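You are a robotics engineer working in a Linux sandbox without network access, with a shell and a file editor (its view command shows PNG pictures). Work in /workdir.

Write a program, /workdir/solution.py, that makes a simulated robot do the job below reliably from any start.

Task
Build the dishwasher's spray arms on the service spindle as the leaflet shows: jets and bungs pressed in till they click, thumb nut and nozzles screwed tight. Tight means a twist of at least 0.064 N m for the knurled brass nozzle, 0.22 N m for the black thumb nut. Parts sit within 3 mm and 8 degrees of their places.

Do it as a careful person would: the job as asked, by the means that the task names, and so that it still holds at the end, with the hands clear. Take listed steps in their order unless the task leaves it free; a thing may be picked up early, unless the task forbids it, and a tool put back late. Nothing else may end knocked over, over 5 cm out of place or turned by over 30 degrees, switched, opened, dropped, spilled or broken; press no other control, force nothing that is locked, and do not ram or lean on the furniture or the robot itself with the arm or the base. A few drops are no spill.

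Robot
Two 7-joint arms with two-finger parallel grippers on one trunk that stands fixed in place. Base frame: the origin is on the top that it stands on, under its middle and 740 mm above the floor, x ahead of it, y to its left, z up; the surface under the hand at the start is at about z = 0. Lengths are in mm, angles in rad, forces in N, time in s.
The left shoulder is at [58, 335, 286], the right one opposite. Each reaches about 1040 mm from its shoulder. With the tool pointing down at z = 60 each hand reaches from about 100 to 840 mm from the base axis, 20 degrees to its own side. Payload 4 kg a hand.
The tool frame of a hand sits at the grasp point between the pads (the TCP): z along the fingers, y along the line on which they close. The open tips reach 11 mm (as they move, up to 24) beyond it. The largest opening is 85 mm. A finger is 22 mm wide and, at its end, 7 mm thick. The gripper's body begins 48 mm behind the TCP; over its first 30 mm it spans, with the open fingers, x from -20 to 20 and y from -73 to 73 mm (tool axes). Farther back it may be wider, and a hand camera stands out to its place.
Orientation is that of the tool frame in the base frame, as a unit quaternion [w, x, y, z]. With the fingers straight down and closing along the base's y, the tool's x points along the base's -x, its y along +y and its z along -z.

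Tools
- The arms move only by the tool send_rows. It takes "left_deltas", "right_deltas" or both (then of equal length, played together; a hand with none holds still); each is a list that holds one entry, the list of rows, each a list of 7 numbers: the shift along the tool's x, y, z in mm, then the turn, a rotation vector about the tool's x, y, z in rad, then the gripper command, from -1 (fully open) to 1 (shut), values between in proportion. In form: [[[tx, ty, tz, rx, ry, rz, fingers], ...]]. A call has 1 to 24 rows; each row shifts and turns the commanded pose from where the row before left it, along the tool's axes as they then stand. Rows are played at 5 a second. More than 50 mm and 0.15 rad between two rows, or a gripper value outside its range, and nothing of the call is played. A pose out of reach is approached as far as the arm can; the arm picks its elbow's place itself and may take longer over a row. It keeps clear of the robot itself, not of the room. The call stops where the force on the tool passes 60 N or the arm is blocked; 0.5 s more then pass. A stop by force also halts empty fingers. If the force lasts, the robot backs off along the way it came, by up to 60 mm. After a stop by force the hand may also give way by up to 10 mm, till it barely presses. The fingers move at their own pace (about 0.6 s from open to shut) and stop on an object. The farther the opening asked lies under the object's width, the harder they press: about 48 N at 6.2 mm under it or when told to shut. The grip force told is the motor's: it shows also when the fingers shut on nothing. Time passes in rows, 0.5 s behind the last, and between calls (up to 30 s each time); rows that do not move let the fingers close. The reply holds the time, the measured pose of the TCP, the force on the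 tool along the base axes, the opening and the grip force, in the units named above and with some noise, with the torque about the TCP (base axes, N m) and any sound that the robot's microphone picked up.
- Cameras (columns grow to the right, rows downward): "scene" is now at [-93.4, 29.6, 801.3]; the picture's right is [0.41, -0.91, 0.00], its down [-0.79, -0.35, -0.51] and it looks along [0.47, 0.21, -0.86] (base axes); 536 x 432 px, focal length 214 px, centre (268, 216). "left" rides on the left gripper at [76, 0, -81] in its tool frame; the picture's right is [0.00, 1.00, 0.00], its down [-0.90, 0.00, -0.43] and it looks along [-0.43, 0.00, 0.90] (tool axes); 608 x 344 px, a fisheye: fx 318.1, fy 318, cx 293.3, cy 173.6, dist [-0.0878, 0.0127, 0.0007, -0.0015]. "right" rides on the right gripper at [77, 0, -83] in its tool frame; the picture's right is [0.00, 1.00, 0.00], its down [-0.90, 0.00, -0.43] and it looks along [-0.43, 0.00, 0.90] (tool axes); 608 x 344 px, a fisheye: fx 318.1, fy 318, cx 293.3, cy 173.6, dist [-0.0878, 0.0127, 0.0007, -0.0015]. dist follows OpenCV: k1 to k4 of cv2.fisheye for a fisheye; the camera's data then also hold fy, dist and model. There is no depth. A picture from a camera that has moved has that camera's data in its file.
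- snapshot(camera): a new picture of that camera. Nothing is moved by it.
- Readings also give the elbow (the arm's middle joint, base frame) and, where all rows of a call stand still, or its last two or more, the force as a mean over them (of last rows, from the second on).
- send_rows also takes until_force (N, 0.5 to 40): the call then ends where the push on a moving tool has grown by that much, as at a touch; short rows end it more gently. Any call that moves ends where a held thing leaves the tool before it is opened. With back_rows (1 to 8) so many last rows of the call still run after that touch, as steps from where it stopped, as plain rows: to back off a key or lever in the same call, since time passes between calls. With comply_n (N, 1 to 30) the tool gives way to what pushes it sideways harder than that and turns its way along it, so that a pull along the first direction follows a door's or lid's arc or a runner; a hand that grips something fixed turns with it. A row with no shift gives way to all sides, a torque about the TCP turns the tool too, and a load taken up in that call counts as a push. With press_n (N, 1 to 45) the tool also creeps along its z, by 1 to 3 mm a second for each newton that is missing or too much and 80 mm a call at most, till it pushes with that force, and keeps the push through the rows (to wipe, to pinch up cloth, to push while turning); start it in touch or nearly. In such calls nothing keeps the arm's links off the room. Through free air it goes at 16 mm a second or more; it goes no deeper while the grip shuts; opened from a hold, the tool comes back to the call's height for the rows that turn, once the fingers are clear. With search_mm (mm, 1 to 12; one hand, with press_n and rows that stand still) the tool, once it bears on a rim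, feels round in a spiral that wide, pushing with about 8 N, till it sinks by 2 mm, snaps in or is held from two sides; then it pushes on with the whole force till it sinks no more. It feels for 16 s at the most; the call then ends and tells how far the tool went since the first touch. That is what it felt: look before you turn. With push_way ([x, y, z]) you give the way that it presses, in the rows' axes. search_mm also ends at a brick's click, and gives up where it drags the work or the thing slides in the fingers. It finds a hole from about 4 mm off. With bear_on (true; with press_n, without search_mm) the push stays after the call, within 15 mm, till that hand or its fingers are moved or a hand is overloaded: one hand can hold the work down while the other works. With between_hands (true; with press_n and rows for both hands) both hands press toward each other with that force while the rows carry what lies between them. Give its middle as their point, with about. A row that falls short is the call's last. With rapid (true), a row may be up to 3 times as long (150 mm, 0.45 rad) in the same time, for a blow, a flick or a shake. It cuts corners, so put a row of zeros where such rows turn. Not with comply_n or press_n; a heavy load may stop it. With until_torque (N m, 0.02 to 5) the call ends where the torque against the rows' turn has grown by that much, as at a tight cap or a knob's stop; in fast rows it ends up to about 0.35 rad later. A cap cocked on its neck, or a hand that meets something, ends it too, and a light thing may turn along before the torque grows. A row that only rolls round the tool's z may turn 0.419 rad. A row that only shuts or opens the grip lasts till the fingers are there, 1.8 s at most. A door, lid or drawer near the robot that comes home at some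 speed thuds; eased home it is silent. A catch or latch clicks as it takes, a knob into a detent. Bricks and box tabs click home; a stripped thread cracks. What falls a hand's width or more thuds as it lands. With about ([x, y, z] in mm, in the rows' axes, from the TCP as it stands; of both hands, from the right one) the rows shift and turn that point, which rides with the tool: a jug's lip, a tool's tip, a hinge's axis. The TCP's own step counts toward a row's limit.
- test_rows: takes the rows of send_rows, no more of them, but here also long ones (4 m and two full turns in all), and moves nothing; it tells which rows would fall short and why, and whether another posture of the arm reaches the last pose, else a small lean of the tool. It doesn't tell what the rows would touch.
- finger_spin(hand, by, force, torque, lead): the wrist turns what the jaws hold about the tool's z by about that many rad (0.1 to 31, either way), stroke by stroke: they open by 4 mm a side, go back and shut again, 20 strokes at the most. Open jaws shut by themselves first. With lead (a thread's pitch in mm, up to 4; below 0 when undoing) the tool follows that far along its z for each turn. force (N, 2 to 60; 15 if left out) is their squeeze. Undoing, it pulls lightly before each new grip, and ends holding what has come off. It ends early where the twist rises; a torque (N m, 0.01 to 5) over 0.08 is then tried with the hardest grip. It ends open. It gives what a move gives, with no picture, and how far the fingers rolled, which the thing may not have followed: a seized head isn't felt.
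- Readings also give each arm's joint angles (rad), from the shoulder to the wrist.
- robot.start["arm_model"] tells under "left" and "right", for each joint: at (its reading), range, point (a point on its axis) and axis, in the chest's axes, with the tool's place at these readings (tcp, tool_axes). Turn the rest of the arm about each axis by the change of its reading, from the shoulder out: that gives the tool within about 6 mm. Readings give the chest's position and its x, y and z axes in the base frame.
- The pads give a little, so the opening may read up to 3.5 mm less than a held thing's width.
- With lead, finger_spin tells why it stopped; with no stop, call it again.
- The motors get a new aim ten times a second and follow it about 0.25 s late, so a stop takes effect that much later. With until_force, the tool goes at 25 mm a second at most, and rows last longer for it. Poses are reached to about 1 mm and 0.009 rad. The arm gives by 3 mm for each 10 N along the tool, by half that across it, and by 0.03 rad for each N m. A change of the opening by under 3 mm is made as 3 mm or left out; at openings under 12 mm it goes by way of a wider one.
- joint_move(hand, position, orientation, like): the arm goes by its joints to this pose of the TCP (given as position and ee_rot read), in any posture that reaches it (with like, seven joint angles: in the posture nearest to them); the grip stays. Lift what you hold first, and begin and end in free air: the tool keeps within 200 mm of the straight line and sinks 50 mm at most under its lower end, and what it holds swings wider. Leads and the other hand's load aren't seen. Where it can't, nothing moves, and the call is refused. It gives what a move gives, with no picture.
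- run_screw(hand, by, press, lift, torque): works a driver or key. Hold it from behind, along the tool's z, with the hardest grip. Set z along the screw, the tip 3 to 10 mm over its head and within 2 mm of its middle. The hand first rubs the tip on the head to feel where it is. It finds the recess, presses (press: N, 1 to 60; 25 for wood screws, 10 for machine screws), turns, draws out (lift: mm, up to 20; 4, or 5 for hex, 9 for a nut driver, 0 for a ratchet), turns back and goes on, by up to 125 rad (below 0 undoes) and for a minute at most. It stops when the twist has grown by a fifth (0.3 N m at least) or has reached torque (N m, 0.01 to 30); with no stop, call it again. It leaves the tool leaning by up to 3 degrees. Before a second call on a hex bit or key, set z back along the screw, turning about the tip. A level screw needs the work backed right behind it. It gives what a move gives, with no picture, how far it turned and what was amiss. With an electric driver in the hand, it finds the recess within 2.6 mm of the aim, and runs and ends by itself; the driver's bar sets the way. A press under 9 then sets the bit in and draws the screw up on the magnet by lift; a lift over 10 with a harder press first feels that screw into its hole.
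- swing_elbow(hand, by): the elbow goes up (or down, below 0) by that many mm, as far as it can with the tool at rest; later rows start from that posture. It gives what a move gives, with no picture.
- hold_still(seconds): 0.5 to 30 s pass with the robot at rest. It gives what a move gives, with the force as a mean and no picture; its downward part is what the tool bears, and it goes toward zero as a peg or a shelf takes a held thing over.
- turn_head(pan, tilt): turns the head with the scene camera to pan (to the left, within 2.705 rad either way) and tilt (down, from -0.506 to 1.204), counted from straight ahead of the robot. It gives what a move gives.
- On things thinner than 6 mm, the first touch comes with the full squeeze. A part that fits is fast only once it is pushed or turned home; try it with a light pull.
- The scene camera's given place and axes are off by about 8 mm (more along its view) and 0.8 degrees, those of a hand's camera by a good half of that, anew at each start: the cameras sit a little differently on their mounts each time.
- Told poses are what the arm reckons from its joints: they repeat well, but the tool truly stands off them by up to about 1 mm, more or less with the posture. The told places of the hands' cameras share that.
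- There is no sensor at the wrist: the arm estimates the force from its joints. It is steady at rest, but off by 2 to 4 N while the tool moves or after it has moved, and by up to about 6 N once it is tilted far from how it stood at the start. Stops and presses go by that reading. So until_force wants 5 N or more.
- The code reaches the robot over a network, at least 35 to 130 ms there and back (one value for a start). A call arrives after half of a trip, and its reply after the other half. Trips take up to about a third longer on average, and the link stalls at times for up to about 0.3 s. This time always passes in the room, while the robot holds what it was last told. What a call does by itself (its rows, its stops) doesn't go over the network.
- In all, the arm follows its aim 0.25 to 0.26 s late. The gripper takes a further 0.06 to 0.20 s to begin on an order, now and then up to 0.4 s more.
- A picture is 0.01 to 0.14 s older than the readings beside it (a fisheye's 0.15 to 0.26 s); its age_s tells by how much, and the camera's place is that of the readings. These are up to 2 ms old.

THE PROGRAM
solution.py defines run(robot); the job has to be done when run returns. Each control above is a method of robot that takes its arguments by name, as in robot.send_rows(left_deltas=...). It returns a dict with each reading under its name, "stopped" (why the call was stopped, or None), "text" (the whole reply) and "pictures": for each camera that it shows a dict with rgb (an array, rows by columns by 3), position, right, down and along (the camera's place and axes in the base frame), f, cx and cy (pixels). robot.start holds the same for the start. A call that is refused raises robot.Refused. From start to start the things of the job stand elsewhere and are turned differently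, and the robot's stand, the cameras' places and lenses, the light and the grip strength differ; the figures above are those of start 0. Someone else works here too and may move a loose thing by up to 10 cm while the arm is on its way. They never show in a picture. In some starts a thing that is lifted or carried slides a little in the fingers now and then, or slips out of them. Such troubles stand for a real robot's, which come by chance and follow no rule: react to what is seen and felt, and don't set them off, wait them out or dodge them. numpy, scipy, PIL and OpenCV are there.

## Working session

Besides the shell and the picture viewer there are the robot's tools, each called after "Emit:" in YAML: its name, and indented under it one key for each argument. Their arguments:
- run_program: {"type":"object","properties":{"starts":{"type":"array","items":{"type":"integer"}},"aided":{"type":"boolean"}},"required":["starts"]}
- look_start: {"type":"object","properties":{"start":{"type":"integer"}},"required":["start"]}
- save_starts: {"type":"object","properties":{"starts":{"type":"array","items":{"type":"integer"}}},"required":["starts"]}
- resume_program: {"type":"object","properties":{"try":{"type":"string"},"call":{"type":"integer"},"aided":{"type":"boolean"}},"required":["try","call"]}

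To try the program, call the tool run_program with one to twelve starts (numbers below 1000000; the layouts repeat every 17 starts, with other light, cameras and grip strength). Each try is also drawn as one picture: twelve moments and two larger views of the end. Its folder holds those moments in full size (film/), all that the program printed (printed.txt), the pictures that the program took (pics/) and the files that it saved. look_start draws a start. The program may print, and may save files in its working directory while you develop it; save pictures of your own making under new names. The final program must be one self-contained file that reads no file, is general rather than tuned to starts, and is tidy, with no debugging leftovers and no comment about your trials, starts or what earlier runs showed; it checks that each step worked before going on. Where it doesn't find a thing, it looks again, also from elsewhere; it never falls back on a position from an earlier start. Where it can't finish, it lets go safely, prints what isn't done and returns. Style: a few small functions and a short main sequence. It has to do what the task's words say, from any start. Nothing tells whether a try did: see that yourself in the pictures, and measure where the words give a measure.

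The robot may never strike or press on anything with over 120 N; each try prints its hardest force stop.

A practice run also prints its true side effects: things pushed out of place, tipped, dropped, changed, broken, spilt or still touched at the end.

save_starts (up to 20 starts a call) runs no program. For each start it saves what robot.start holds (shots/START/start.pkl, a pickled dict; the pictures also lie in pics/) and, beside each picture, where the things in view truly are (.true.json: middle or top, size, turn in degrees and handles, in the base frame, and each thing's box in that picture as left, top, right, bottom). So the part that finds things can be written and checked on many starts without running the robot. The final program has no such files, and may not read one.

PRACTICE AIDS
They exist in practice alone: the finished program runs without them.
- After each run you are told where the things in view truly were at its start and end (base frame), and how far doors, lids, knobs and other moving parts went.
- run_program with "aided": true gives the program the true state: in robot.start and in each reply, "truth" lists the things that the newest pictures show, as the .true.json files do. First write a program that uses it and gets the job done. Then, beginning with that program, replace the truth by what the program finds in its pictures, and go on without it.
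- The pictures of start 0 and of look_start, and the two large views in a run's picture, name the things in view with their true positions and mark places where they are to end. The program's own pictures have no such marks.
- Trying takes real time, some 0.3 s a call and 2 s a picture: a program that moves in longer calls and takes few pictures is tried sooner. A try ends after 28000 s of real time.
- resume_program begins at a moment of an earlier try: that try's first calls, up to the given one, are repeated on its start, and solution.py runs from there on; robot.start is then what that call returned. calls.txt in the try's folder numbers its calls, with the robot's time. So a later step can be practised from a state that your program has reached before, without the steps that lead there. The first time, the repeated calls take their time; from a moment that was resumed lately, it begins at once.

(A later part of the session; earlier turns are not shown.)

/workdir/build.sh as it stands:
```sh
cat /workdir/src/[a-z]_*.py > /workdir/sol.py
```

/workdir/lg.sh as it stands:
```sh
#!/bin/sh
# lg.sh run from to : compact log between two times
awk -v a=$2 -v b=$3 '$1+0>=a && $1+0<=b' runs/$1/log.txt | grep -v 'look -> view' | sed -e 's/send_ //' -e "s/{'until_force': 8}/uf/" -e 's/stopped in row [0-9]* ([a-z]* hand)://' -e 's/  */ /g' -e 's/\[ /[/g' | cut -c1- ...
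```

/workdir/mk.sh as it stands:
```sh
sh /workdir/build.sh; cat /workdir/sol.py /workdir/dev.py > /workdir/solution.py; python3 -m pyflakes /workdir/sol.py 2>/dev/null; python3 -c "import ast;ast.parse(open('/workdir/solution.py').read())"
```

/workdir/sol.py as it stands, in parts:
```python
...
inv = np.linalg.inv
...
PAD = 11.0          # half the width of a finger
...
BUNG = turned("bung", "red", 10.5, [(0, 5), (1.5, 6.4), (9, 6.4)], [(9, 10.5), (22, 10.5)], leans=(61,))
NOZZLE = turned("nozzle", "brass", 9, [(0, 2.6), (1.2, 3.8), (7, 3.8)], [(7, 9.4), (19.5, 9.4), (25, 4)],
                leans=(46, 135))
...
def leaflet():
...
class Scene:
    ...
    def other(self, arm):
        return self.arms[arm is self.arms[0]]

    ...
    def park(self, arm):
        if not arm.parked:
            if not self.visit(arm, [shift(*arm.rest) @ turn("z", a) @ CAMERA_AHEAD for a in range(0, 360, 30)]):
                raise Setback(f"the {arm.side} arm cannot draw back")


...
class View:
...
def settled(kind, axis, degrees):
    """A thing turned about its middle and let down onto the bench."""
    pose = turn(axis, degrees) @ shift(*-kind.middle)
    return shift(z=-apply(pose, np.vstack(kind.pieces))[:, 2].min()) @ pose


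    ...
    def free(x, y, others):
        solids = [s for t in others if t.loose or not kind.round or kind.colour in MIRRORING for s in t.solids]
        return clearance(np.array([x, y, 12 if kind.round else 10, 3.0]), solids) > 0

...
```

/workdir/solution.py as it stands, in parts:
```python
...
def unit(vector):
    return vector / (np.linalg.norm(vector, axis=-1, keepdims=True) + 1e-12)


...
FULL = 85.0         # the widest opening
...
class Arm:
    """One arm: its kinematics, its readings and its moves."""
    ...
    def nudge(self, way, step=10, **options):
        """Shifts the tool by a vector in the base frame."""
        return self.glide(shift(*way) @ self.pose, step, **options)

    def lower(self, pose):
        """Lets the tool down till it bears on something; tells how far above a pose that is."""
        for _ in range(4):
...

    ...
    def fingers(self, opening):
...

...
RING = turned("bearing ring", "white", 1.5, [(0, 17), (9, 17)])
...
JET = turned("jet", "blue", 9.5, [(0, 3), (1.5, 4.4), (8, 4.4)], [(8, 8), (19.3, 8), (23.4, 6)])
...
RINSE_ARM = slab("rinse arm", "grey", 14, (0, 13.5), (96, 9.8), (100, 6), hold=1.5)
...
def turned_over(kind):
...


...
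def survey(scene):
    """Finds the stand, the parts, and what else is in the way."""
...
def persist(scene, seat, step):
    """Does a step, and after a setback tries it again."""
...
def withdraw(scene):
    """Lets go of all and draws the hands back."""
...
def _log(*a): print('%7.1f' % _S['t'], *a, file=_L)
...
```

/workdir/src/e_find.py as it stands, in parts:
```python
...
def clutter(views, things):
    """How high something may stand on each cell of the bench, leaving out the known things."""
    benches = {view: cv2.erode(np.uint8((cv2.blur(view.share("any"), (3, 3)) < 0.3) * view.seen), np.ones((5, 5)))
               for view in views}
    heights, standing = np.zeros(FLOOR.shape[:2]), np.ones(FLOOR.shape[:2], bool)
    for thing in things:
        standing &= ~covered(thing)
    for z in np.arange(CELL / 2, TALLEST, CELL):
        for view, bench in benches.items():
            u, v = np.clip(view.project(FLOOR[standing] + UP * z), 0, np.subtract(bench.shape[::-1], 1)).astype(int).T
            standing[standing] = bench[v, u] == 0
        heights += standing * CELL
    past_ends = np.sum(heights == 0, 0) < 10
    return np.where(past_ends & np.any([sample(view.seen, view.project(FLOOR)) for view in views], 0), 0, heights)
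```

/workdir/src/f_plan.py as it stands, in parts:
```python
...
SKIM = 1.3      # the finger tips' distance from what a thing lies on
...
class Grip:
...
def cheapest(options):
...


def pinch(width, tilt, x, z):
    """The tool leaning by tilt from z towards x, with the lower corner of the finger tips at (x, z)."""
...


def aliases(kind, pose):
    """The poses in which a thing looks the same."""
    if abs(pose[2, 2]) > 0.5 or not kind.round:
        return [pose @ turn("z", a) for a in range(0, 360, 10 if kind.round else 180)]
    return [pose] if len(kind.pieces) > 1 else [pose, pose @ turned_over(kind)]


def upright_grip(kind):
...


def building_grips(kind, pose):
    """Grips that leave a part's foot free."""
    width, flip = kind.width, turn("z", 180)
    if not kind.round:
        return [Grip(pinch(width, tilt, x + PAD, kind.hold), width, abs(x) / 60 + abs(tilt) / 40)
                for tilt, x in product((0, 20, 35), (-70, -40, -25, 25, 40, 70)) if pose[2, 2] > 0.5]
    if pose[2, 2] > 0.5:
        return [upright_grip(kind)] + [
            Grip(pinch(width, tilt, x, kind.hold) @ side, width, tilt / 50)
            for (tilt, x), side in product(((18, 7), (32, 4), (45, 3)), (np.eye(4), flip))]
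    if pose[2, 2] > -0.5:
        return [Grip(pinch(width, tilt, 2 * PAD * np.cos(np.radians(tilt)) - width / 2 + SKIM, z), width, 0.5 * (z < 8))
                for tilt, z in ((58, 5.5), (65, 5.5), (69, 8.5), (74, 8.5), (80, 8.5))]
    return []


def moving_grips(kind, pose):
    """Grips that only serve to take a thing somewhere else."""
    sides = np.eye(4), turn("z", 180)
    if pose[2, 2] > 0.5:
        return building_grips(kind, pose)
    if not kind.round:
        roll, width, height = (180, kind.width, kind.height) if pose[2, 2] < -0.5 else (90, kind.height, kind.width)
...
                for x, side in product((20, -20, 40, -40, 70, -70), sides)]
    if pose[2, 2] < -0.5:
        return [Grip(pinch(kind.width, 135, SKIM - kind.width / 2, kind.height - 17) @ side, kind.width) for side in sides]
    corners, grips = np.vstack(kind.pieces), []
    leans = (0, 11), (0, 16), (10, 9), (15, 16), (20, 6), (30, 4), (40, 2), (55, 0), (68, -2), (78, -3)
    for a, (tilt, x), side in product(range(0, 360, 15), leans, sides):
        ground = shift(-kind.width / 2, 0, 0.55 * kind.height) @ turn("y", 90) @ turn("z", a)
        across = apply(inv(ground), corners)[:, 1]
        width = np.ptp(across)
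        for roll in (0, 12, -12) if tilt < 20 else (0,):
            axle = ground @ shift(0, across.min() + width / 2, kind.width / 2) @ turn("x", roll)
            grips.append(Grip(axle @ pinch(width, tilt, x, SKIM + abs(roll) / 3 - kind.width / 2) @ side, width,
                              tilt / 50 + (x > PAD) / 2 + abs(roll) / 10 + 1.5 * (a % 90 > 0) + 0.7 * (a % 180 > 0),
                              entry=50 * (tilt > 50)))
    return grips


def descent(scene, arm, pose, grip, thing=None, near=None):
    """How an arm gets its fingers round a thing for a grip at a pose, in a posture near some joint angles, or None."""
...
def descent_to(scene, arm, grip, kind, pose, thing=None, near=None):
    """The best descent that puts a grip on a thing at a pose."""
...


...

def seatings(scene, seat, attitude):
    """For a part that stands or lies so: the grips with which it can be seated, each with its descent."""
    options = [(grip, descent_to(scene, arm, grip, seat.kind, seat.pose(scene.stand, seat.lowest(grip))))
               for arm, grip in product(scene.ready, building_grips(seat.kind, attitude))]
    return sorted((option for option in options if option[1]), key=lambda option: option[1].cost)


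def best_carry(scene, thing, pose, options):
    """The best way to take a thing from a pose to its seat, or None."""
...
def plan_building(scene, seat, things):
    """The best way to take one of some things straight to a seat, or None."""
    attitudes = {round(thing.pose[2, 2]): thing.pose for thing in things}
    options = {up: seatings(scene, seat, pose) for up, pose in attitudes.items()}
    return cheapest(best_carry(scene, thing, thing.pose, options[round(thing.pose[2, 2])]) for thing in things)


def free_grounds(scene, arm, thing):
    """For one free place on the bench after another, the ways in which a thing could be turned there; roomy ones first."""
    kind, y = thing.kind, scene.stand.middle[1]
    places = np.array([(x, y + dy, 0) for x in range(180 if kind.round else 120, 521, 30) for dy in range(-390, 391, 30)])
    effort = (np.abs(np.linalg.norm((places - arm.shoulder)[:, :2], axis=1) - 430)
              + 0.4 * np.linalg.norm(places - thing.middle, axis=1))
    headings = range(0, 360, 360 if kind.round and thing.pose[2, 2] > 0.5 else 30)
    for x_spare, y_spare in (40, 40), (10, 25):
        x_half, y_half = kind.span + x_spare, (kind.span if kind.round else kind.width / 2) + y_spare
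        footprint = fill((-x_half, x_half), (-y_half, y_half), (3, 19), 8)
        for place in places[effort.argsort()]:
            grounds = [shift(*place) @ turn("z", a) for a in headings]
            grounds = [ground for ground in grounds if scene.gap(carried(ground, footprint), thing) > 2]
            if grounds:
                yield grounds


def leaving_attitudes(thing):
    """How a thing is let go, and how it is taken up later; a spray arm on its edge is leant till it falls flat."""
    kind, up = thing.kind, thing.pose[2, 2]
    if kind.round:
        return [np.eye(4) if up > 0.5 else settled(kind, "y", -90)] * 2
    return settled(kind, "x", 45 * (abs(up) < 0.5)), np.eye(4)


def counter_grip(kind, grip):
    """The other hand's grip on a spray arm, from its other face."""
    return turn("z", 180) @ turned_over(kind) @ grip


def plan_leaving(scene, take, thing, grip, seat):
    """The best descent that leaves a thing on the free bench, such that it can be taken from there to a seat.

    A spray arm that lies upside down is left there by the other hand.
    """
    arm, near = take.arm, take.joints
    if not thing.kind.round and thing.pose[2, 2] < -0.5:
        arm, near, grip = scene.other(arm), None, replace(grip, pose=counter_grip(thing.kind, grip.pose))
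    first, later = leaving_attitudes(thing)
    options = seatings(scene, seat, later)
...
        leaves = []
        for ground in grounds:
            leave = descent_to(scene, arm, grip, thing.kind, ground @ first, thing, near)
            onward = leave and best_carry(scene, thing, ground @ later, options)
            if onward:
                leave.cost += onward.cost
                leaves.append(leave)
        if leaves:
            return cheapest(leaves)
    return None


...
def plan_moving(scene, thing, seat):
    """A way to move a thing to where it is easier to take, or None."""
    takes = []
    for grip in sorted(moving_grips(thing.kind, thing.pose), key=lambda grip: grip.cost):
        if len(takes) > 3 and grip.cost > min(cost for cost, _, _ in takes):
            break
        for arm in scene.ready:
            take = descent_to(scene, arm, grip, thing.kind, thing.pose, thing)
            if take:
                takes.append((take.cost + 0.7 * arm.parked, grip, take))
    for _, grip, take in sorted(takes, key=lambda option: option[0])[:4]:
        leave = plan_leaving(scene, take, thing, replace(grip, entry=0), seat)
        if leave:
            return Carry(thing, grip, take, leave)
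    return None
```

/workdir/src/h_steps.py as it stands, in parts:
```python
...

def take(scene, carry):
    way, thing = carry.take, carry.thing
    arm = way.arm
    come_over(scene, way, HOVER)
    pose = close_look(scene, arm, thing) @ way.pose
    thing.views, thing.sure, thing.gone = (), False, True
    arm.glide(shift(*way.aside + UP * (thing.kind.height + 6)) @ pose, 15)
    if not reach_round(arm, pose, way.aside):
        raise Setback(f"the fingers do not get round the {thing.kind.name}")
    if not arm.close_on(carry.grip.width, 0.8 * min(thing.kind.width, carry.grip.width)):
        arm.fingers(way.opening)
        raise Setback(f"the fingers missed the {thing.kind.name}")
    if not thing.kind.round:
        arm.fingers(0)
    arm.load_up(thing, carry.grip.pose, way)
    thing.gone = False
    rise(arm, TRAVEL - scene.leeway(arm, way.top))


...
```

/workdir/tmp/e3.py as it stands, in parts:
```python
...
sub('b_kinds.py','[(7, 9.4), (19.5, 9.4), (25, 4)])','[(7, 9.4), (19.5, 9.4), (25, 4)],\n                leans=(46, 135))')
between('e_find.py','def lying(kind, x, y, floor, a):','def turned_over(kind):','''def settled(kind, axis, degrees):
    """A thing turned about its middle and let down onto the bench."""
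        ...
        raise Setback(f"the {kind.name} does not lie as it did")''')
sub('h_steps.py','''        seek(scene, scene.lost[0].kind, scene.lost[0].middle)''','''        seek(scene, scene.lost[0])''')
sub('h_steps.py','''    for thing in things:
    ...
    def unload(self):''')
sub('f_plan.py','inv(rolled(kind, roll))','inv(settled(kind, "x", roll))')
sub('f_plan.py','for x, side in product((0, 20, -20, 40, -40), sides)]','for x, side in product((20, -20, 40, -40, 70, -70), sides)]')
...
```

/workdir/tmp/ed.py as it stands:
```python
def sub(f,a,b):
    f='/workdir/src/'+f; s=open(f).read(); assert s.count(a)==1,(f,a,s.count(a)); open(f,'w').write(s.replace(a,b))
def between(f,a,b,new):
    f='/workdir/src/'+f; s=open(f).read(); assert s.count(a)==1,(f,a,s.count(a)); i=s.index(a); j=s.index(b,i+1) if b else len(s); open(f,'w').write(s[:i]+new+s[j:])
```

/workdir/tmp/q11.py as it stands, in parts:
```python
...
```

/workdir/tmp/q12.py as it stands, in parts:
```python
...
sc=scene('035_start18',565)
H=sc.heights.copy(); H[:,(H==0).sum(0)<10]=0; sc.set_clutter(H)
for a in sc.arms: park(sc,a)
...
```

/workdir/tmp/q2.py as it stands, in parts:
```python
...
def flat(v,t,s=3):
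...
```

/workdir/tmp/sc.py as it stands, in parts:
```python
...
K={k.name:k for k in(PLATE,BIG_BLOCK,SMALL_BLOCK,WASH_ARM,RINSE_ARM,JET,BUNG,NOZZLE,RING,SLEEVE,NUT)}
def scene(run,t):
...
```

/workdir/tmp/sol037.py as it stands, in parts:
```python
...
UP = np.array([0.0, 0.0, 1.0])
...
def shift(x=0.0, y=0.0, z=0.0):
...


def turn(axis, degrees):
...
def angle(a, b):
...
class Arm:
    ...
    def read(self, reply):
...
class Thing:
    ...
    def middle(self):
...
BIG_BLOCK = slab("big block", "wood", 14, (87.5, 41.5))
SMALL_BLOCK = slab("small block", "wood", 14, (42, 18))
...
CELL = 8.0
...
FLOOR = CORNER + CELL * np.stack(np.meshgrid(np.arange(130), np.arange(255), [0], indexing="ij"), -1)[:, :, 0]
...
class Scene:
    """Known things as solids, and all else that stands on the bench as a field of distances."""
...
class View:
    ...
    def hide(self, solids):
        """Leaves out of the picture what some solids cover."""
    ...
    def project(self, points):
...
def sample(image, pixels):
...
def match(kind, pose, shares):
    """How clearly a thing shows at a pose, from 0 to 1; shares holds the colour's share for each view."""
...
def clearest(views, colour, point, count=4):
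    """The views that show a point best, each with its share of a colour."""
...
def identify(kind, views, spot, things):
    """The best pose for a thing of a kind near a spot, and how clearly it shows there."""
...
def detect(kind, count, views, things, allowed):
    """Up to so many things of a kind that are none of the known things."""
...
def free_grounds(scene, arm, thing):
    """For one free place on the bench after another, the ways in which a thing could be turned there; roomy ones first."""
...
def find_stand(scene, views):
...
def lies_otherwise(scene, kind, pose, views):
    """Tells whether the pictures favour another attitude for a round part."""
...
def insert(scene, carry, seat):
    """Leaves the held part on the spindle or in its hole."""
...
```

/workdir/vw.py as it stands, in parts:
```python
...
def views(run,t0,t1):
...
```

View /workdir/tmp/m.png

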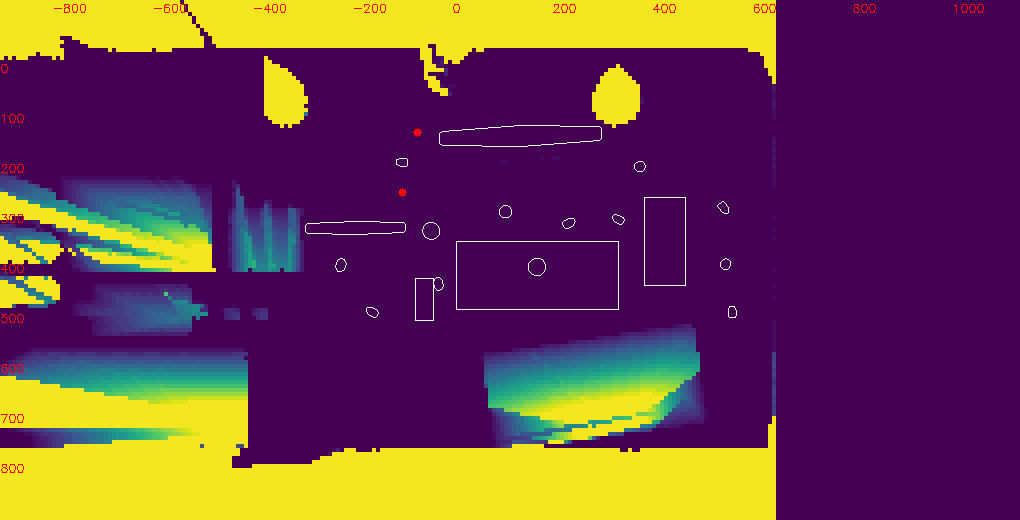

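```bash
cd /workdir && cat > tmp/e4.py <<'E'
from ed import *
between('e_find.py','    past_ends = np.sum(heights == 0, 0) < 10',None,'''    heights = np.where(heights > CELL, heights, ndimage.grey_opening(heights, 3))
    past_ends = np.sum(heights == 0, 0) < 10    # there is room for a hand, but no ground for a part
    return np.where(past_ends & np.any([sample(view.seen, view.project(FLOOR)) for view in views], 0), CELL, heights)
''')
sub('f_plan.py','''    for grounds in islice(free_grounds(scene, arm, thing), 0, 90, 3):
''','''    places = list(islice(free_grounds(scene, arm, thing), 90))
    for grounds in places[::max(len(places) // 30, 1)]:
''')
E
cd tmp && python3 e4.py && cd .. && sed -i 's/H=sc.heights.copy(); H\[:,(H==0).sum(0)<10\]=0; sc.set_clutter(H)/H=sc.heights; H=np.where(H>8,H,ndimage.grey_opening(H,3)); H[:,(H==0).sum(0)<10]=8; sc.set_clutter(H)/' tmp/q11.py tmp/q12.py && python3 tmp/q11.py; cat > tmp/cl.py <<'E'
# replay the close looks of round parts in runs: does the attitude check fire?
import sys,re; sys.path.insert(0,'/workdir'); sys.path.insert(0,'/workdir/tmp')
from vw import *
from sc import K
import sol037 as O
for run in sys.argv[1:]:
    L=open(f'runs/{run}/log.txt').read(); ts=float(re.search(r'([\d.]+) survey ->',L)[1]); V=views(run,0,9999); S=[v for v in V if v.t<=ts]
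    sc=Scene([]); find_stand(sc,S)
    for v in S: v.hide(sc.fixtures)
    for k in (BIG_BLOCK,SMALL_BLOCK): sc.things+=detect(k,1,S,sc.things,lambda x,y:abs(y-sc.stand.middle[1])<520)
    last={}; n=0; out=[]; sk=None
    for l in L.split('\n'):
        if " seek (" in l: t0=float(l.split()[0])
        m=re.match(r'\s*([\d.]+) (seek|close_look) -> (\D+) \[(.*?)\] tilt (\d+) hd (\S+)',l)
        if not m: continue
        t,k,p,tilt,hd=float(m[1]),K[m[3]],np.array(m[4].split(),float),int(m[5]),float(m[6])
        if m[2]=='seek': last[k]=(p,[v for v in V if t0<=v.t<=t+.1][-2:]); continue
        if not k.leans: continue
        old=last[k][1] if k in last and np.linalg.norm(last[k][0]-p)<6 else S
        v=[v for v in V if abs(v.t-t)<.2][-1]; v.hide(sc.fixtures)
        pose=shift(*p)@turn('z',hd)@turn('y',-tilt)@shift(*-k.middle); W=(*old,v)
        o,s=identify(k,W,(*p[:2],0),sc.things); n+=1
        d=angle(o[:3,2],pose[:3,2]); mm=match(k,pose,clearest(W,k.colour,pose[:3,3]))
        if d>15: out.append('%d %s tilt %d->%.0f d %.0f %.2f/%.2f %s'%(t,k.name,tilt,angle(o[:3,2],UP),d,s,mm,lies_otherwise(sc,k,pose,W)))
    print(run,n,out)
E
python3 tmp/cl.py 037_start10{0,1,2,3,4,5} & python3 tmp/cl.py 037_start10{6,7,8,9} 037_start11{0,1} > tmp/o2.txt; wait; cat tmp/o2.txt
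```

```text
035_start18 [128.14 137.55   8.67] -0.9991823124057904 ['left', 'right'] 6.0s
   right [129.63 117.54  29.93] 1.362886307004834 left [240.   -79.89  32.32] 3.926639603305657
   [500.   0. 200.] [0. 1. 0.] [-1.  0. -0.] [-0.12  1.04 -0.24  1.86 -1.52  1.37 -1.83] [460.   172.65 200.  ] [-0.53  1.04 -0.24  1.9  -1.13  1.47  1.29] 0.5s
   route [array([130., 118., 177.]), array([512.,  26., 585.]), array([449.,  -9., 795.]), array([500.,   0., 200.])]
   route [array([240., 700., 340.]), array([425., 430., 262.]), array([460., 173., 200.])]
035_start18 [128.14 137.55   8.67] -0.9991823124057904 ['left'] 5.8s
   left [131.19  67.56  29.82] 4.829242348233464 right [210.62  75.11  32.32] 6.256412898135167
   [400. 120. 280.] [ 0. -1.  0.] [-1.  0.  0.] [-0.5   0.79 -0.3   2.18 -1.24  1.43 -1.82] [540.   -52.65 280.  ] [-0.24  0.9  -0.27  1.74 -1.41  1.42  1.03] 0.5s
   route [array([131.,  68., 177.]), array([ 210., -227.,  661.]), array([519., 141., 715.]), array([400., 120., 280.])]
   route [array([ 240., -700.,  340.]), array([ 240., -700.,  420.]), array([540., -53., 360.]), array([540., -53., 280.])]
037_start105 [301.23 114.47  10.95] -0.9999991846648005 ['left', 'right'] 5.9s
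   left [304.13  94.66  32.26] 1.1700807385414898 right [170.    87.1   32.32] 4.078948759501111
   [500.   0. 200.] [ 0. -1.  0.] [-0. -0. -1.] [-0.12  1.04 -0.24  1.86 -1.52  1.37 -0.26] [ 500.   -172.65  240.  ] [-0.65  1.02 -0.49  1.79 -1.05  1.36  2.61] 0.5s
   route [array([304.,  95., 177.]), array([261.,  72., 100.]), array([267.,  16., 160.]), array([351., -27., 230.]), array([500.,  -0., 200.])]
   route [array([ 240., -700.,  340.]), array([ 240., -700.,  500.]), array([ 500., -173.,  400.]), array([ 500., -173.,  240.])]
037_start105 [301.23 114.47  10.95] -0.9999991846648005 ['left'] 5.7s
   left [304.13  94.66  32.26] 1.1700807385414898 right [170.    87.1   32.32] 4.2799800542034845
   [500.   0. 200.] [ 0. -1.  0.] [-0. -0. -1.] [-0.12  1.04 -0.24  1.86 -1.52  1.37 -0.26] [ 500.   -172.65  240.  ] [-0.65  1.02 -0.49  1.79 -1.05  1.36  2.61] 0.5s
   route [array([304.,  95., 177.]), array([261.,  72., 100.]), array([267.,  16., 160.]), array([351., -27., 230.]), array([500.,  -0., 200.])]
   route [array([ 240., -700.,  340.]), array([ 240., -700.,  500.]), array([ 500., -173.,  400.]), array([ 500., -173.,  240.])]
037_start100 7 ['1533 nozzle tilt 90->135 d 135 0.77/0.69 True', '2892 nozzle tilt 90->0 d 90 0.00/0.00 False']
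037_start101 6 ['1417 nozzle tilt 90->90 d 180 0.66/0.57 True']
037_start102 5 []
037_start103 5 ['1424 nozzle tilt 90->90 d 180 0.58/0.53 True']
037_start104 4 []
037_start105 0 []
037_start106 6 ['1278 nozzle tilt 90->90 d 180 0.53/0.42 True']
037_start107 4 []
037_start108 7 ['1060 nozzle tilt 90->90 d 180 0.76/0.69 True', '1266 nozzle tilt 90->90 d 180 0.56/0.42 True']
037_start109 5 []
037_start110 6 ['814 bung tilt 0->180 d 180 0.68/0.84 False', '878 bung tilt 0->61 d 61 0.59/0.79 False', '1262 nozzle tilt 90->90 d 180 0.67/0.57 True']
037_start111 1 []
```

```bash
cd /workdir && cat > tmp/e5.py <<'E'
from ed import *
sub('f_plan.py','''def aliases(kind, pose):
    """The poses in which a thing looks the same."""
    if abs(pose[2, 2]) > 0.5 or not kind.round:''','''def leans(kind, pose):
    """Tells whether a part rests aslant, which is hard to read from pictures."""
    return bool(kind.leans) and 0.3 < abs(pose[2, 2]) < 0.87


def stance(kind, pose):
    """1 for a part that stands upright, -1 for one upside down, 0 for one on its side."""
    return 0 if leans(kind, pose) else round(pose[2, 2])


def aliases(kind, pose):
    """The poses in which a thing looks the same."""
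    if stance(kind, pose) or not kind.round:''')
between('f_plan.py','def building_grips(kind, pose):','    corners, grips = np.vstack(kind.pieces), []','''def building_grips(kind, up):
    """Grips that leave the foot of a part in some stance free."""
    width, flip = kind.width, turn("z", 180)
    if not kind.round:
        return [Grip(pinch(width, tilt, x + PAD, kind.hold), width, abs(x) / 60 + abs(tilt) / 40)
                for tilt, x in product((0, 20, 35), (-70, -40, -25, 25, 40, 70)) if up == 1]
    if up == 1:
        return [upright_grip(kind)] + [
            Grip(pinch(width, tilt, x, kind.hold) @ side, width, tilt / 50)
            for (tilt, x), side in product(((18, 7), (32, 4), (45, 3)), (np.eye(4), flip))]
    return [Grip(pinch(width, tilt, 2 * PAD * np.cos(np.radians(tilt)) - width / 2 + SKIM, z), width, 0.5 * (z < 8))
            for tilt, z in ((58, 5.5), (65, 5.5), (69, 8.5), (74, 8.5), (80, 8.5)) if up == 0]


def moving_grips(kind, up):
    """Grips that only serve to take a part in some stance somewhere else."""
    sides = np.eye(4), turn("z", 180)
    if up == 1:
        return building_grips(kind, up)
    if not kind.round:
        roll, width, height = (180, kind.width, kind.height) if up else (90, kind.height, kind.width)
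        return [Grip(inv(settled(kind, "x", roll)) @ pinch(width, 0, x + PAD, height - 12) @ side, width, abs(x) / 30)
                for x, side in product((20, -20, 40, -40, 70, -70), sides)]
    if up:
        return [Grip(pinch(kind.width, 135, SKIM - kind.width / 2, kind.height - 17) @ side, kind.width) for side in sides]
''')
sub('f_plan.py','leans = (0, 11), (0, 16),','slants = (0, 11), (0, 16),')
sub('f_plan.py','product(range(0, 360, 15), leans, sides)','product(range(0, 360, 15), slants, sides)')
sub('f_plan.py','''def seatings(scene, seat, attitude):
    """For a part that stands or lies so: the grips with which it can be seated, each with its descent."""''','''def seatings(scene, seat, up):
    """For a part in some stance: the grips with which it can be seated, each with its descent."""''')
sub('f_plan.py','building_grips(seat.kind, attitude))]','building_grips(seat.kind, up))]')
between('f_plan.py','''    attitudes = {round(thing.pose[2, 2])''','def free_grounds','''    stances = {thing: stance(seat.kind, thing.pose) for thing in things if not leans(seat.kind, thing.pose)}
    options = {up: seatings(scene, seat, up) for up in set(stances.values())}
    return cheapest(best_carry(scene, thing, thing.pose, options[up]) for thing, up in stances.items())


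''')
sub('f_plan.py','360 if kind.round and thing.pose[2, 2] > 0.5 else 30)','360 if kind.round and stance(kind, thing.pose) == 1 else 30)')
between('f_plan.py','def leaving_attitudes(thing):','def counter_grip','''def leaving_attitudes(kind, up):
    """How a part is let go, and how it is taken up later; a spray arm on its edge is leant till it falls flat."""
    if kind.round:
        return [settled(kind, "y", -90 * (up < 1))] * 2
    return settled(kind, "x", 45 * (up == 0)), np.eye(4)


''')
between('f_plan.py','    arm, near = take.arm, take.joints\n','    places = list(islice','''    kind, arm, near, up = thing.kind, take.arm, take.joints, stance(thing.kind, thing.pose)
    if up == -1 and not kind.round:
        arm, near, grip = scene.other(arm), None, replace(grip, pose=counter_grip(kind, grip.pose))
    first, later = leaving_attitudes(kind, up)
    options = seatings(scene, seat, stance(kind, later))
''')
sub('f_plan.py','descent_to(scene, arm, grip, thing.kind, ground @ first, thing, near)','descent_to(scene, arm, grip, kind, ground @ first, thing, near)')
sub('f_plan.py','sorted(moving_grips(thing.kind, thing.pose), key','sorted(moving_grips(thing.kind, stance(thing.kind, thing.pose)), key')
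sub('h_steps.py','''            take(scene, carry)
            if carry.leave.arm''','''            take(scene, carry)
            thing.gone = leans(thing.kind, thing.pose)
            if carry.leave.arm''')
E
cd tmp && python3 e5.py && cd .. && sh mk.sh && python3 - <<'E'
s=open('/workdir/tmp/cl.py').read()
s=s.replace("""        if " seek (" in l:""","""        if ' put_down' in l: moved=True
        if " seek (" in l:""").replace("last={};","last={}; moved=False;").replace("        if not k.leans: continue\n","        was,moved=moved,False\n        if not k.leans or was: continue\n")
open('/workdir/tmp/cl.py','w').write(s)
E
cat > tmp/q13.py <<'E'
from sc import *
import time
sc=scene('037_start100',1465); seat=leaflet()[-1]
for a in sc.arms: park(sc,a)
th=[t for t in sc.things if t.kind is NOZZLE and t.loose][0]
for kind,tilt,seat in ((NOZZLE,46,leaflet()[-1]),(NOZZLE,135,leaflet()[-1]),(BUNG,61,leaflet()[8])):
  sc.things=[t for t in sc.things if not(t.kind is kind and np.linalg.norm(t.pose[:2,3]-seat.pose(sc.stand,0)[:2,3])<5)]
  for a in range(0,360,90):
    th.kind=kind; th.pose=shift(255,93,0)@turn('z',a)@settled(kind,'y',-tilt); t0=time.time()
    c=plan_moving(sc,th,seat)
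    print(kind.name,tilt,a,plan_building(sc,seat,[th]),c and (c.take.arm.side,round(angle(c.take.pose[:3,2],-UP)),round(angle(c.leave.pose[:3,2],-UP)),round(c.grip.width,1),round(c.cost,1)),'%.1fs'%(time.time()-t0))
E
python3 tmp/q13.py; python3 tmp/cl.py 037_start10{0,1,2,3,4,5} 033_start{46,47,51}& python3 tmp/cl.py 037_start10{6,7,8,9} 037_start11{0,1} 033_start{55,57,66} > tmp/o2.txt; wait; cat tmp/o2.txt
```

```text
nozzle 46 0 None ('right', 34, 10, np.float64(18.8), np.float64(4.0)) 2.5s
nozzle 46 90 None ('right', 24, 20, np.float64(18.8), np.float64(4.3)) 2.4s
nozzle 46 180 None ('right', 14, 30, np.float64(18.8), np.float64(4.8)) 2.5s
nozzle 46 270 None ('left', 34, 10, np.float64(18.8), np.float64(4.1)) 2.5s
nozzle 135 0 None ('right', 15, 30, np.float64(18.8), np.float64(5.3)) 2.4s
nozzle 135 90 None ('left', 25, 20, np.float64(18.8), np.float64(4.4)) 2.8s
nozzle 135 180 None ('right', 25, 20, np.float64(18.8), np.float64(4.2)) 2.7s
nozzle 135 270 None ('right', 25, 20, np.float64(18.8), np.float64(4.5)) 2.7s
bung 61 0 None ('right', 19, 10, np.float64(21.0), np.float64(4.3)) 2.1s
bung 61 90 None ('right', 19, 10, np.float64(21.0), np.float64(4.2)) 2.1s
bung 61 180 None ('right', 19, 10, np.float64(21.0), np.float64(4.3)) 2.1s
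bung 61 270 None ('left', 19, 10, np.float64(21.0), np.float64(4.3)) 2.4s
037_start100 6 ['1533 nozzle tilt 90->135 d 135 0.77/0.69 True', '2892 nozzle tilt 90->0 d 90 0.00/0.00 False']
037_start101 4 ['1417 nozzle tilt 90->90 d 180 0.66/0.57 True']
037_start102 4 []
037_start103 4 []
037_start104 4 []
037_start105 0 []
033_start46 4 ['1096 nozzle tilt 90->90 d 180 0.70/0.60 True', '1237 nozzle tilt 90->90 d 180 0.69/0.59 True']
033_start47 5 ['1125 nozzle tilt 90->90 d 179 0.67/0.57 True']
033_start51 5 ['824 bung tilt 0->61 d 61 0.72/0.90 False', '1515 nozzle tilt 90->90 d 180 0.64/0.52 True', '1536 nozzle tilt 90->90 d 180 0.67/0.58 True']
037_start106 4 []
037_start107 4 []
037_start108 4 ['1060 nozzle tilt 90->90 d 180 0.76/0.69 True']
037_start109 4 []
037_start110 4 ['814 bung tilt 0->180 d 180 0.68/0.84 False', '878 bung tilt 0->61 d 61 0.59/0.79 False', '1262 nozzle tilt 90->90 d 180 0.67/0.57 True']
037_start111 0 []
033_start55 4 []
033_start57 4 ['1296 nozzle tilt 90->90 d 180 0.73/0.63 True', '1475 nozzle tilt 90->90 d 180 0.76/0.67 True']
033_start66 6 []
```

```bash
cd /workdir && for r in 037_start101 037_start108 033_start57; do echo $r; grep -E "nozzle" runs/$r/log.txt | grep -v "fit_part\|insert\|screw" | cut -c1-170; done
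```

```text
037_start101
      nozzle [387.3  66.9  17.4] tilt 90 hd -30.5
      nozzle [361.7  18.3  17.4] tilt 90 hd -141.7
  146.3 plan_moving -> nozzle [387.3  66.9  17.4] tilt 90 hd -30.5 by right tilt 0/0 grip 2.7 cost 2.9/4.0 spare 14/14 to [ 455.8 -161.    25.3] (3.4s)
  154.6 close_look -> nozzle [387.7  69.5  17.4] tilt 90 hd -33.0 moved [ 0.4  2.6 -0. ]  (0.2s)
  175.4 plan_moving -> nozzle [361.7  18.3  17.4] tilt 90 hd -141.7 by right tilt 0/0 grip 0.5 cost 0.7/1.8 spare 14/14 to [ 506.8 -221.8   25.4] (1.7s)
  180.7 close_look -> nozzle [364.3  19.3  17.4] tilt 90 hd -140.6 moved [ 2.6  1.  -0. ]  (0.3s)
 1215.1 plan_building -> nozzle [ 450.  -159.9    9.4] tilt 90 hd -150.0 by left tilt 21/69 grip 0.0 cost 0.6/0.7 spare 14/14 to [482.2 185.9 126.4] (1.1s)
 1226.5 !! SETBACK the nozzle does not lie as it did
 1229.2 seek ('nozzle', array([ 450. , -159.9,    9.4]))
 1239.5 seek -> nozzle [ 451.6 -166.2    9.4] tilt 90 hd -150.2 score 0.92  (0.7s)
 1239.5 plan_building -> nozzle [ 451.6 -166.2    9.4] tilt 90 hd -150.2 by left tilt 21/69 grip 0.0 cost 0.7/0.5 spare 14/14 to [482.2 185.9 126.4] (1.1s)
 1250.1 close_look -> nozzle [ 451.1 -166.3    9.4] tilt 90 hd -151.4 moved [-0.5 -0.1 -0. ]  (0.2s)
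 1403.9 plan_building -> nozzle [ 510.  -219.9    9.4] tilt 90 hd -150.0 by right tilt 21/69 grip 0.0 cost 0.7/0.8 spare 14/14 to [316.2 154.2 126.4] (1.3s)
 1417.3 close_look -> nozzle [ 511.1 -218.8    9.4] tilt 90 hd -149.7 moved [ 1.1  1.1 -0. ]  (0.1s)
037_start108
      nozzle [372.2 714.1  17.4] tilt 90 hd -85.6
      nozzle [380.7 621.5  17.4] tilt 90 hd -176.5
  153.4 plan_moving -> nozzle [372.2 714.1  17.4] tilt 90 hd -85.6 by left tilt 0/0 grip 0.0 cost 0.3/1.5 spare 14/14 to [211.2 980.4  25.4] (1.7s)
  161.1 close_look -> nozzle [373.5 712.6  17.4] tilt 90 hd -87.3 moved [ 1.2 -1.6 -0. ]  (0.3s)
  183.4 plan_moving -> nozzle [380.7 621.5  17.4] tilt 90 hd -176.5 by left tilt 12/12 grip 1.7 cost 3.6/3.5 spare 7/14 to [393.8 976.2  29. ] (4.2s)
  200.2 close_look -> nozzle [380.7 621.5  17.4] tilt 90 hd -176.5 moved [0. 0. 0.]  (0.0s)
 1053.7 plan_building -> nozzle [210.  980.4   9.4] tilt 90 hd 180.0 by left tilt 16/74 grip 0.0 cost 0.5/0.5 spare 14/14 to [413.7 636.1 124.7] (0.5s)
 1060.4 close_look -> nozzle [209.4 980.6   9.4] tilt 90 hd 179.6 moved [-0.6  0.2  0. ]  (0.1s)
 1201.2 plan_building -> nozzle [390.  980.4   9.4] tilt 90 hd -0.0 by left tilt 21/69 grip 0.0 cost 0.8/0.4 spare 14/14 to [245.  634.4 126.4] (0.6s)
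 1211.9 !! SETBACK the nozzle does not lie as it did
 1214.6 seek ('nozzle', array([390. , 980.4,   9.4]))
 1226.6 seek -> nozzle [472.  929.9   9.4] tilt 90 hd -91.9 score 0.91  (0.7s)
 1226.6 plan_moving -> nozzle [472.  929.9   9.4] tilt 90 hd -91.9 by left tilt 10/10 grip 0.2 cost 0.5/1.7 spare 14/14 to [211.  739.8  26.9] (1.0s)
 1236.1 close_look -> nozzle [471.2 929.8   9.4] tilt 90 hd -93.0 moved [-0.8 -0.1 -0. ]  (0.2s)
 1256.3 plan_building -> nozzle [210.  740.4   9.4] tilt 90 hd -30.0 by left tilt 21/69 grip 0.0 cost 0.6/0.5 spare 14/14 to [245.  634.4 126.4] (0.6s)
 1266.1 close_look -> nozzle [210.7 739.2   9.4] tilt 90 hd -31.7 moved [ 0.7 -1.2  0. ]  (0.1s)
033_start57
      nozzle [371.6 713.7  17.4] tilt 90 hd -86.3
      nozzle [379.8 621.   17.4] tilt 90 hd -176.3
  143.8 plan_moving -> nozzle [371.6 713.7  17.4] tilt 90 hd -86.3 by left tilt 0/0 grip 0.0 cost 0.2/1.6 spare 14/14 to [208.8 979.8  25.4] (1.7s)
  151.5 close_look -> nozzle [371.5 713.8  17.4] tilt 90 hd -86.3 moved [-0.2  0.1 -0. ]  (0.2s)
  171.2 plan_moving -> nozzle [379.8 621.   17.4] tilt 90 hd -176.3 by left tilt 12/12 grip 1.7 cost 3.5/3.5 spare 7/14 to [393.8 975.7  29. ] (3.9s)
  187.6 close_look -> nozzle [379.8 621.   17.4] tilt 90 hd -176.3 moved [0. 0. 0.]  (0.0s)
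 1287.8 plan_building -> nozzle [210.  979.8   9.4] tilt 90 hd -0.0 by left tilt 21/69 grip 0.0 cost 0.7/0.5 spare 14/14 to [413.1 635.7 126.4] (0.4s)
 1296.9 close_look -> nozzle [210.8 981.2   9.4] tilt 90 hd 0.1 moved [ 0.8  1.4 -0. ]  (0.1s)
 1464.9 plan_building -> nozzle [390.  979.8   9.4] tilt 90 hd -0.0 by left tilt 21/69 grip 0.0 cost 0.8/0.4 spare 14/14 to [244.5 633.9 126.4] (0.3s)
 1475.5 close_look -> nozzle [388.4 981.4   9.4] tilt 90 hd -0.5 moved [-1.6  1.6 -0. ]  (0.1s)
```

```bash
cd /workdir && ls runs | tail -20; ls runs/036*; tail -15 runs/036*/solution.py 2>/dev/null; ./lg.sh 037_start105 215 275 170; sed -n 128,136p runs/037_start105/calls.txt
```

```text
033_start57
033_start66
034_start57
035_start18
035_start20
035_start21
035_start23
036_start50
037_start100
037_start101
037_start102
037_start103
037_start104
037_start105
037_start106
037_start107
037_start108
037_start109
037_start110
037_start111
calls.txt
film
film.png
log.txt
pics
printed.txt
scene428.pkl
solution.py
views.pkl
    try: _run(_Proxy(robot))
    except Exception: _log(_tb.format_exc()); raise
    finally: _pk.dump(_S['views'], open('views.pkl', 'wb')); print('time %.0f, cpu %.0f' % (_S['t'], time.process_time()))

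def _part(robot):
    scene = Scene([Arm(robot, "left"), Arm(robot, "right")])
    for a in scene.arms: a.fingers(FULL)
    survey(scene)
    _log('lost', [t.kind.name for t in scene.lost])
    scene.lost = [t for t in scene.lost if t.kind is WASH_ARM]
    scene.things = [t for t in scene.things if t.kind is not RING]
    try: persist(scene, leaflet()[1], fit_part)
    except Setback as e: print('Stopped', e)
    withdraw(scene)
_run = _part
 215.1 #101 r [390.5 113.6 177.9] F [0.5 0.3 -1.7] w 39.1 g46 
 215.1 put_down [150.2 150.5 26.3]
 216.2 #102 joint r [337.6 133.1 149.9] F [1.7 1.5 -0.5] w 39.1 g45 
 217.7 #103 joint r [279.1 146. 69.4] F [-0.1 0.5 -0.6] w 39.1 g45 
 218.9 #104 joint r [216.2 152.9 70.5] F [3.2 -0.1 -1.9] w 39.1 g46 
 220.1 #105 joint r [149.5 150.6 67.5] F [0.4 1.1 -1. ] w 39.1 g45 
 220.9 #106 r [151. 150.5 44. ] F [-1.8 0.9 1. ] w 39.1 g46 
 222.5 #107 r uf [150.4 151.5 27.9] F [-0.5 1.1 5.5] w 39.1 g46 
 223.3 #108 r uf [150.3 151.5 27.9] F [-0.5 1.1 9.4] w 39.1 g45 
 224.9 #109 r [150.3 151.1 27.7] F [-1. 0.4 2. ] w 55.2 g0 
 226.1 #110 r [150.3 149.6 35.1] F [-0.5 1.1 -0.1] w 55.2 g0 
 228.1 #111 r [149.7 149.7 170.5] F [-0.2 1.5 1. ] w 55.2 g0 
 228.1 seek ('wash arm', array([170. , 115.8, 11. ]))
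 229.6 #112 joint r [137.6 146.6 200.4] F [0. 1.8 -0.8] w 55.2 g0 
 230.8 #113 r [137.6 146.6 200.4] F [0.1 1.7 -0.7] w 85.1 g0 
 236.5 #115 joint r [212. 128.1 188.8] F [-1. 0.6 0.9] w 85.1 g0 
 237.3 #116 r [212. 128. 188.7] F [-1. 0.5 1. ] w 85.1 g0 
 237.3 seek -> wash arm [170.9 113.8 10.8] tilt 0 hd -60.2 score 0.76 (1.6s)
 237.3 fit_part ('wash arm', 0, 0)
 237.3 plan_building -> wash arm [170.9 113.8 10.8] tilt 0 hd -60.2 by right tilt 0/0 grip 0.7 cost 0.8/0.9 spare 14/14 to [389.3 29.8 63.3] (0.3s)
 237.3 take [190.8 79.1 26.2]
 244.9 #118 joint r [190.4 79.3 177.3] F [1. 1.8 -0.6] w 85.1 g0 
 246.5 #119 r [191.2 79. 71.1] F [1.2 1.5 1.2] w 55.2 g0 
 246.5 close_look -> wash arm [171.2 114. 10.8] tilt 0 hd -60.1 moved [0.3 0.2 -0.1] (0.0s)
 247.9 #121 r [190.9 78.5 54.1] F [2.9 2.8 1. ] w 55.2 g0 
 249.9 #122 r uf [192. 79.9 26.4] F [0.7 1.2 0. ] w 55.2 g0 
 250.9 #123 r [192.1 79.9 26.4] F [0.4 1.3 0.2] w 39.6 g5 
 251.9 #124 r [192.1 79.9 26.5] F [0.6 1.3 0.3] w 39.6 g22 
 252.9 #125 r [192. 79.8 26.5] F [0.3 1.1 0.5] w 39.6 g46 
 253.9 #126 r [192. 80.2 38.4] F [1.1 -0.3 -1.9] w 39.6 g46 
 254.9 #127 r [191.9 80.4 67.6] F [0.1 0.7 -1.6] w 39.6 g46 
 254.9 insert ('wash arm', 0, 0, array([389.3, 29.8, 63.3]))
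 255.9 #128 joint r [244.1 78.5 70.2] F [0.4 1.7 -0.8] w 39.6 g47 
 257.5 #129 joint r [291.6 70.3 136.5] F [0.8 -0.1 -0.9] w 0.0 g38 stopped (right hand): the held thing left the tool; the commanded pose is now the measured one
 257.5 !! SETBACK the wash arm slipped
 258.7 #130 r [291.6 70. 149.2] F [0.6 1.5 -1.7] w 0.0 g38 
 259.7 #131 r [292.2 69.7 179.1] F [0.6 2.3 -1.5] w 0.0 g39 
 259.7 seek ('wash arm', array([281.2, 108.9, 121.2]))
 261.1 #132 joint r [255.2 146. 199.9] F [3. 0.2 0.7] w 0.0 g39 
 262.5 #133 r [255.3 145.6 199.5] F [3.3 0.3 0.9] w 84.9 g0 
 269.2 #135 joint r [326. 114.4 200. ] F [0.4 0.7 0.5] w 84.9 g0 
 270.0 #136 r [326. 114.4 200.1] F [0.4 0.7 0.5] w 84.9 g0 
128 255.9 s joint_move
129 257.5 s joint_move
130 258.7 s send_rows
131 259.7 s send_rows
132 261.1 s joint_move
133 262.5 s send_rows
134 262.9 s snapshot
135 269.2 s joint_move
136 270.0 s send_rows
```

```bash
cd /workdir && cat > tmp/tail1.py <<'E'

# ======== practice harness ========
_bad = {JET: 1, BUNG: 1, NOZZLE: 2}
_work = work_down
def work_down(arm, seat, goal, depth):
    if _bad.get(seat.kind, 0):
        _bad[seat.kind] -= 1
        along = unit((goal @ inv(arm.grip))[:3, 3] * [1, 1, 0] - _S['sc'].stand.pose[:3, 3] * [1, 1, 0] + _S['sc'].stand.pose[:3, 0] * 17.5)
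        arm.nudge(-along * (9 if seat.kind is not BUNG else 12)); arm.lower(shift(z=-20) @ arm.pose); _log('HARNESS misplaces'); return
    _work(arm, seat, goal, depth)
def _part(robot):
    scene = _S['sc'] = Scene([Arm(robot, "left"), Arm(robot, "right")])
    for a in scene.arms: a.fingers(FULL)
    survey(scene)
    _log('lost', [t.kind.name for t in scene.lost])
    scene.lost = [t for t in scene.lost if t.kind is not RING]
    scene.things = [t for t in scene.things if t.kind is not RING]
    for t in scene.things:
        if t.kind is RINSE_ARM: t.pose = t.pose @ turned_over(RINSE_ARM)
    try:
        for seat in leaflet()[1:]: persist(scene, seat, fit_part)
    except Setback as e: print('Stopped', e)
    withdraw(scene)
_run = _part
E
sh mk.sh; cat tmp/tail1.py >> solution.py
```

```text
(no output)
```

Emit:
resume_program:
  try: "037_start105"
  call: 131
  aided: true

```text
start 105: the program ran to its end; ended at 2648 s after 958 calls; force stops 0; side effects: none; picture: runs/038_start105/film.png
truly, at the start (base frame, mm): bearing ring middle [253.0, -77.0, 5.0], turned 86.0 degrees; grey wash arm middle [170.0, 116.0, 11.0], turned -60.0 degrees; spacer sleeve middle [361.0, -279.0, 15.0], turned -112.0 degrees; steel rinse arm middle [472.0, -316.0, 7.0], turned 97.0 degrees; blue jet middle [465.0, 385.0, 8.0], turned 125.0 degrees; blue jet middle [474.0, 303.0, 8.0], turned -59.0 degrees; blue jet middle [515.0, 150.0, 8.0], turned -138.0 degrees; blue jet middle [233.0, 303.0, 8.0], turned 123.0 degrees; blue jet middle [425.0, 14.0, 16.0], turned 69.0 degrees; blue jet middle [497.0, 197.0, 8.0], turned -4.0 degrees; red bung middle [157.0, 351.0, 11.0], turned -125.0 degrees; red bung middle [356.0, 425.0, 11.0], turned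 132.0 degrees; knurled brass nozzle middle [242.0, -196.0, 10.0], turned 41.0 degrees; knurled brass nozzle middle [403.0, -173.0, 9.0], turned 178.0 degrees; black thumb nut middle [206.0, -290.0, 9.0], turned 156.0 degrees; short divider middle [335.0, -418.0, 36.0], turned 0.0 degrees
truly, at the end (base frame, mm): grey wash arm middle [390.0, 70.0, 48.0], turned 90.0 degrees; spacer sleeve middle [390.0, 70.0, 74.0], turned -109.0 degrees; steel rinse arm middle [390.0, 70.0, 96.0], turned 180.0 degrees; blue jet middle [390.0, 25.0, 63.0], turned 180.0 degrees; blue jet middle [391.0, -43.0, 63.0], turned -117.0 degrees; blue jet middle [390.0, -10.0, 63.0], turned -30.0 degrees; red bung middle [391.0, -76.0, 61.0], turned 40.0 degrees; knurled brass nozzle middle [473.0, 69.0, 109.0], turned -47.0 degrees; knurled brass nozzle middle [307.0, 70.0, 109.0], turned 50.0 degrees; black thumb nut middle [390.0, 70.0, 112.0], turned 92.0 degrees; small blue beaker rack middle [312.0, -720.0, 57.0], turned -90.0 degrees; long divider middle [335.0, -522.0, 36.0], turned 0.0 degrees; orange beaker middle [262.0, -925.0, 40.0], turned 0.0 degrees; orange beaker middle [350.0, -925.0, 40.0], turned 0.0 degrees; short divider middle [335.0, -470.0, 36.0], turned 0.0 degrees; hold-down grid middle [475.0, -720.0, 14.0], turned -90.0 degrees
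524 setback: the jet does not lie as it did
607 setback: the jet does not stand in its hole
907 setback: the jet slipped
970 setback: the jet does not lie as it did
1052 setback: the jet does not lie as it did
1232 setback: the bung does not click
1261 setback: the bung does not stand in its hole
1396 setback: the bung slipped
2191 setback: the nozzle does not screw tight
2219 setback: the nozzle is not on its thread
2428 setback: the nozzle does not screw tight
time 2648, cpu 139
```

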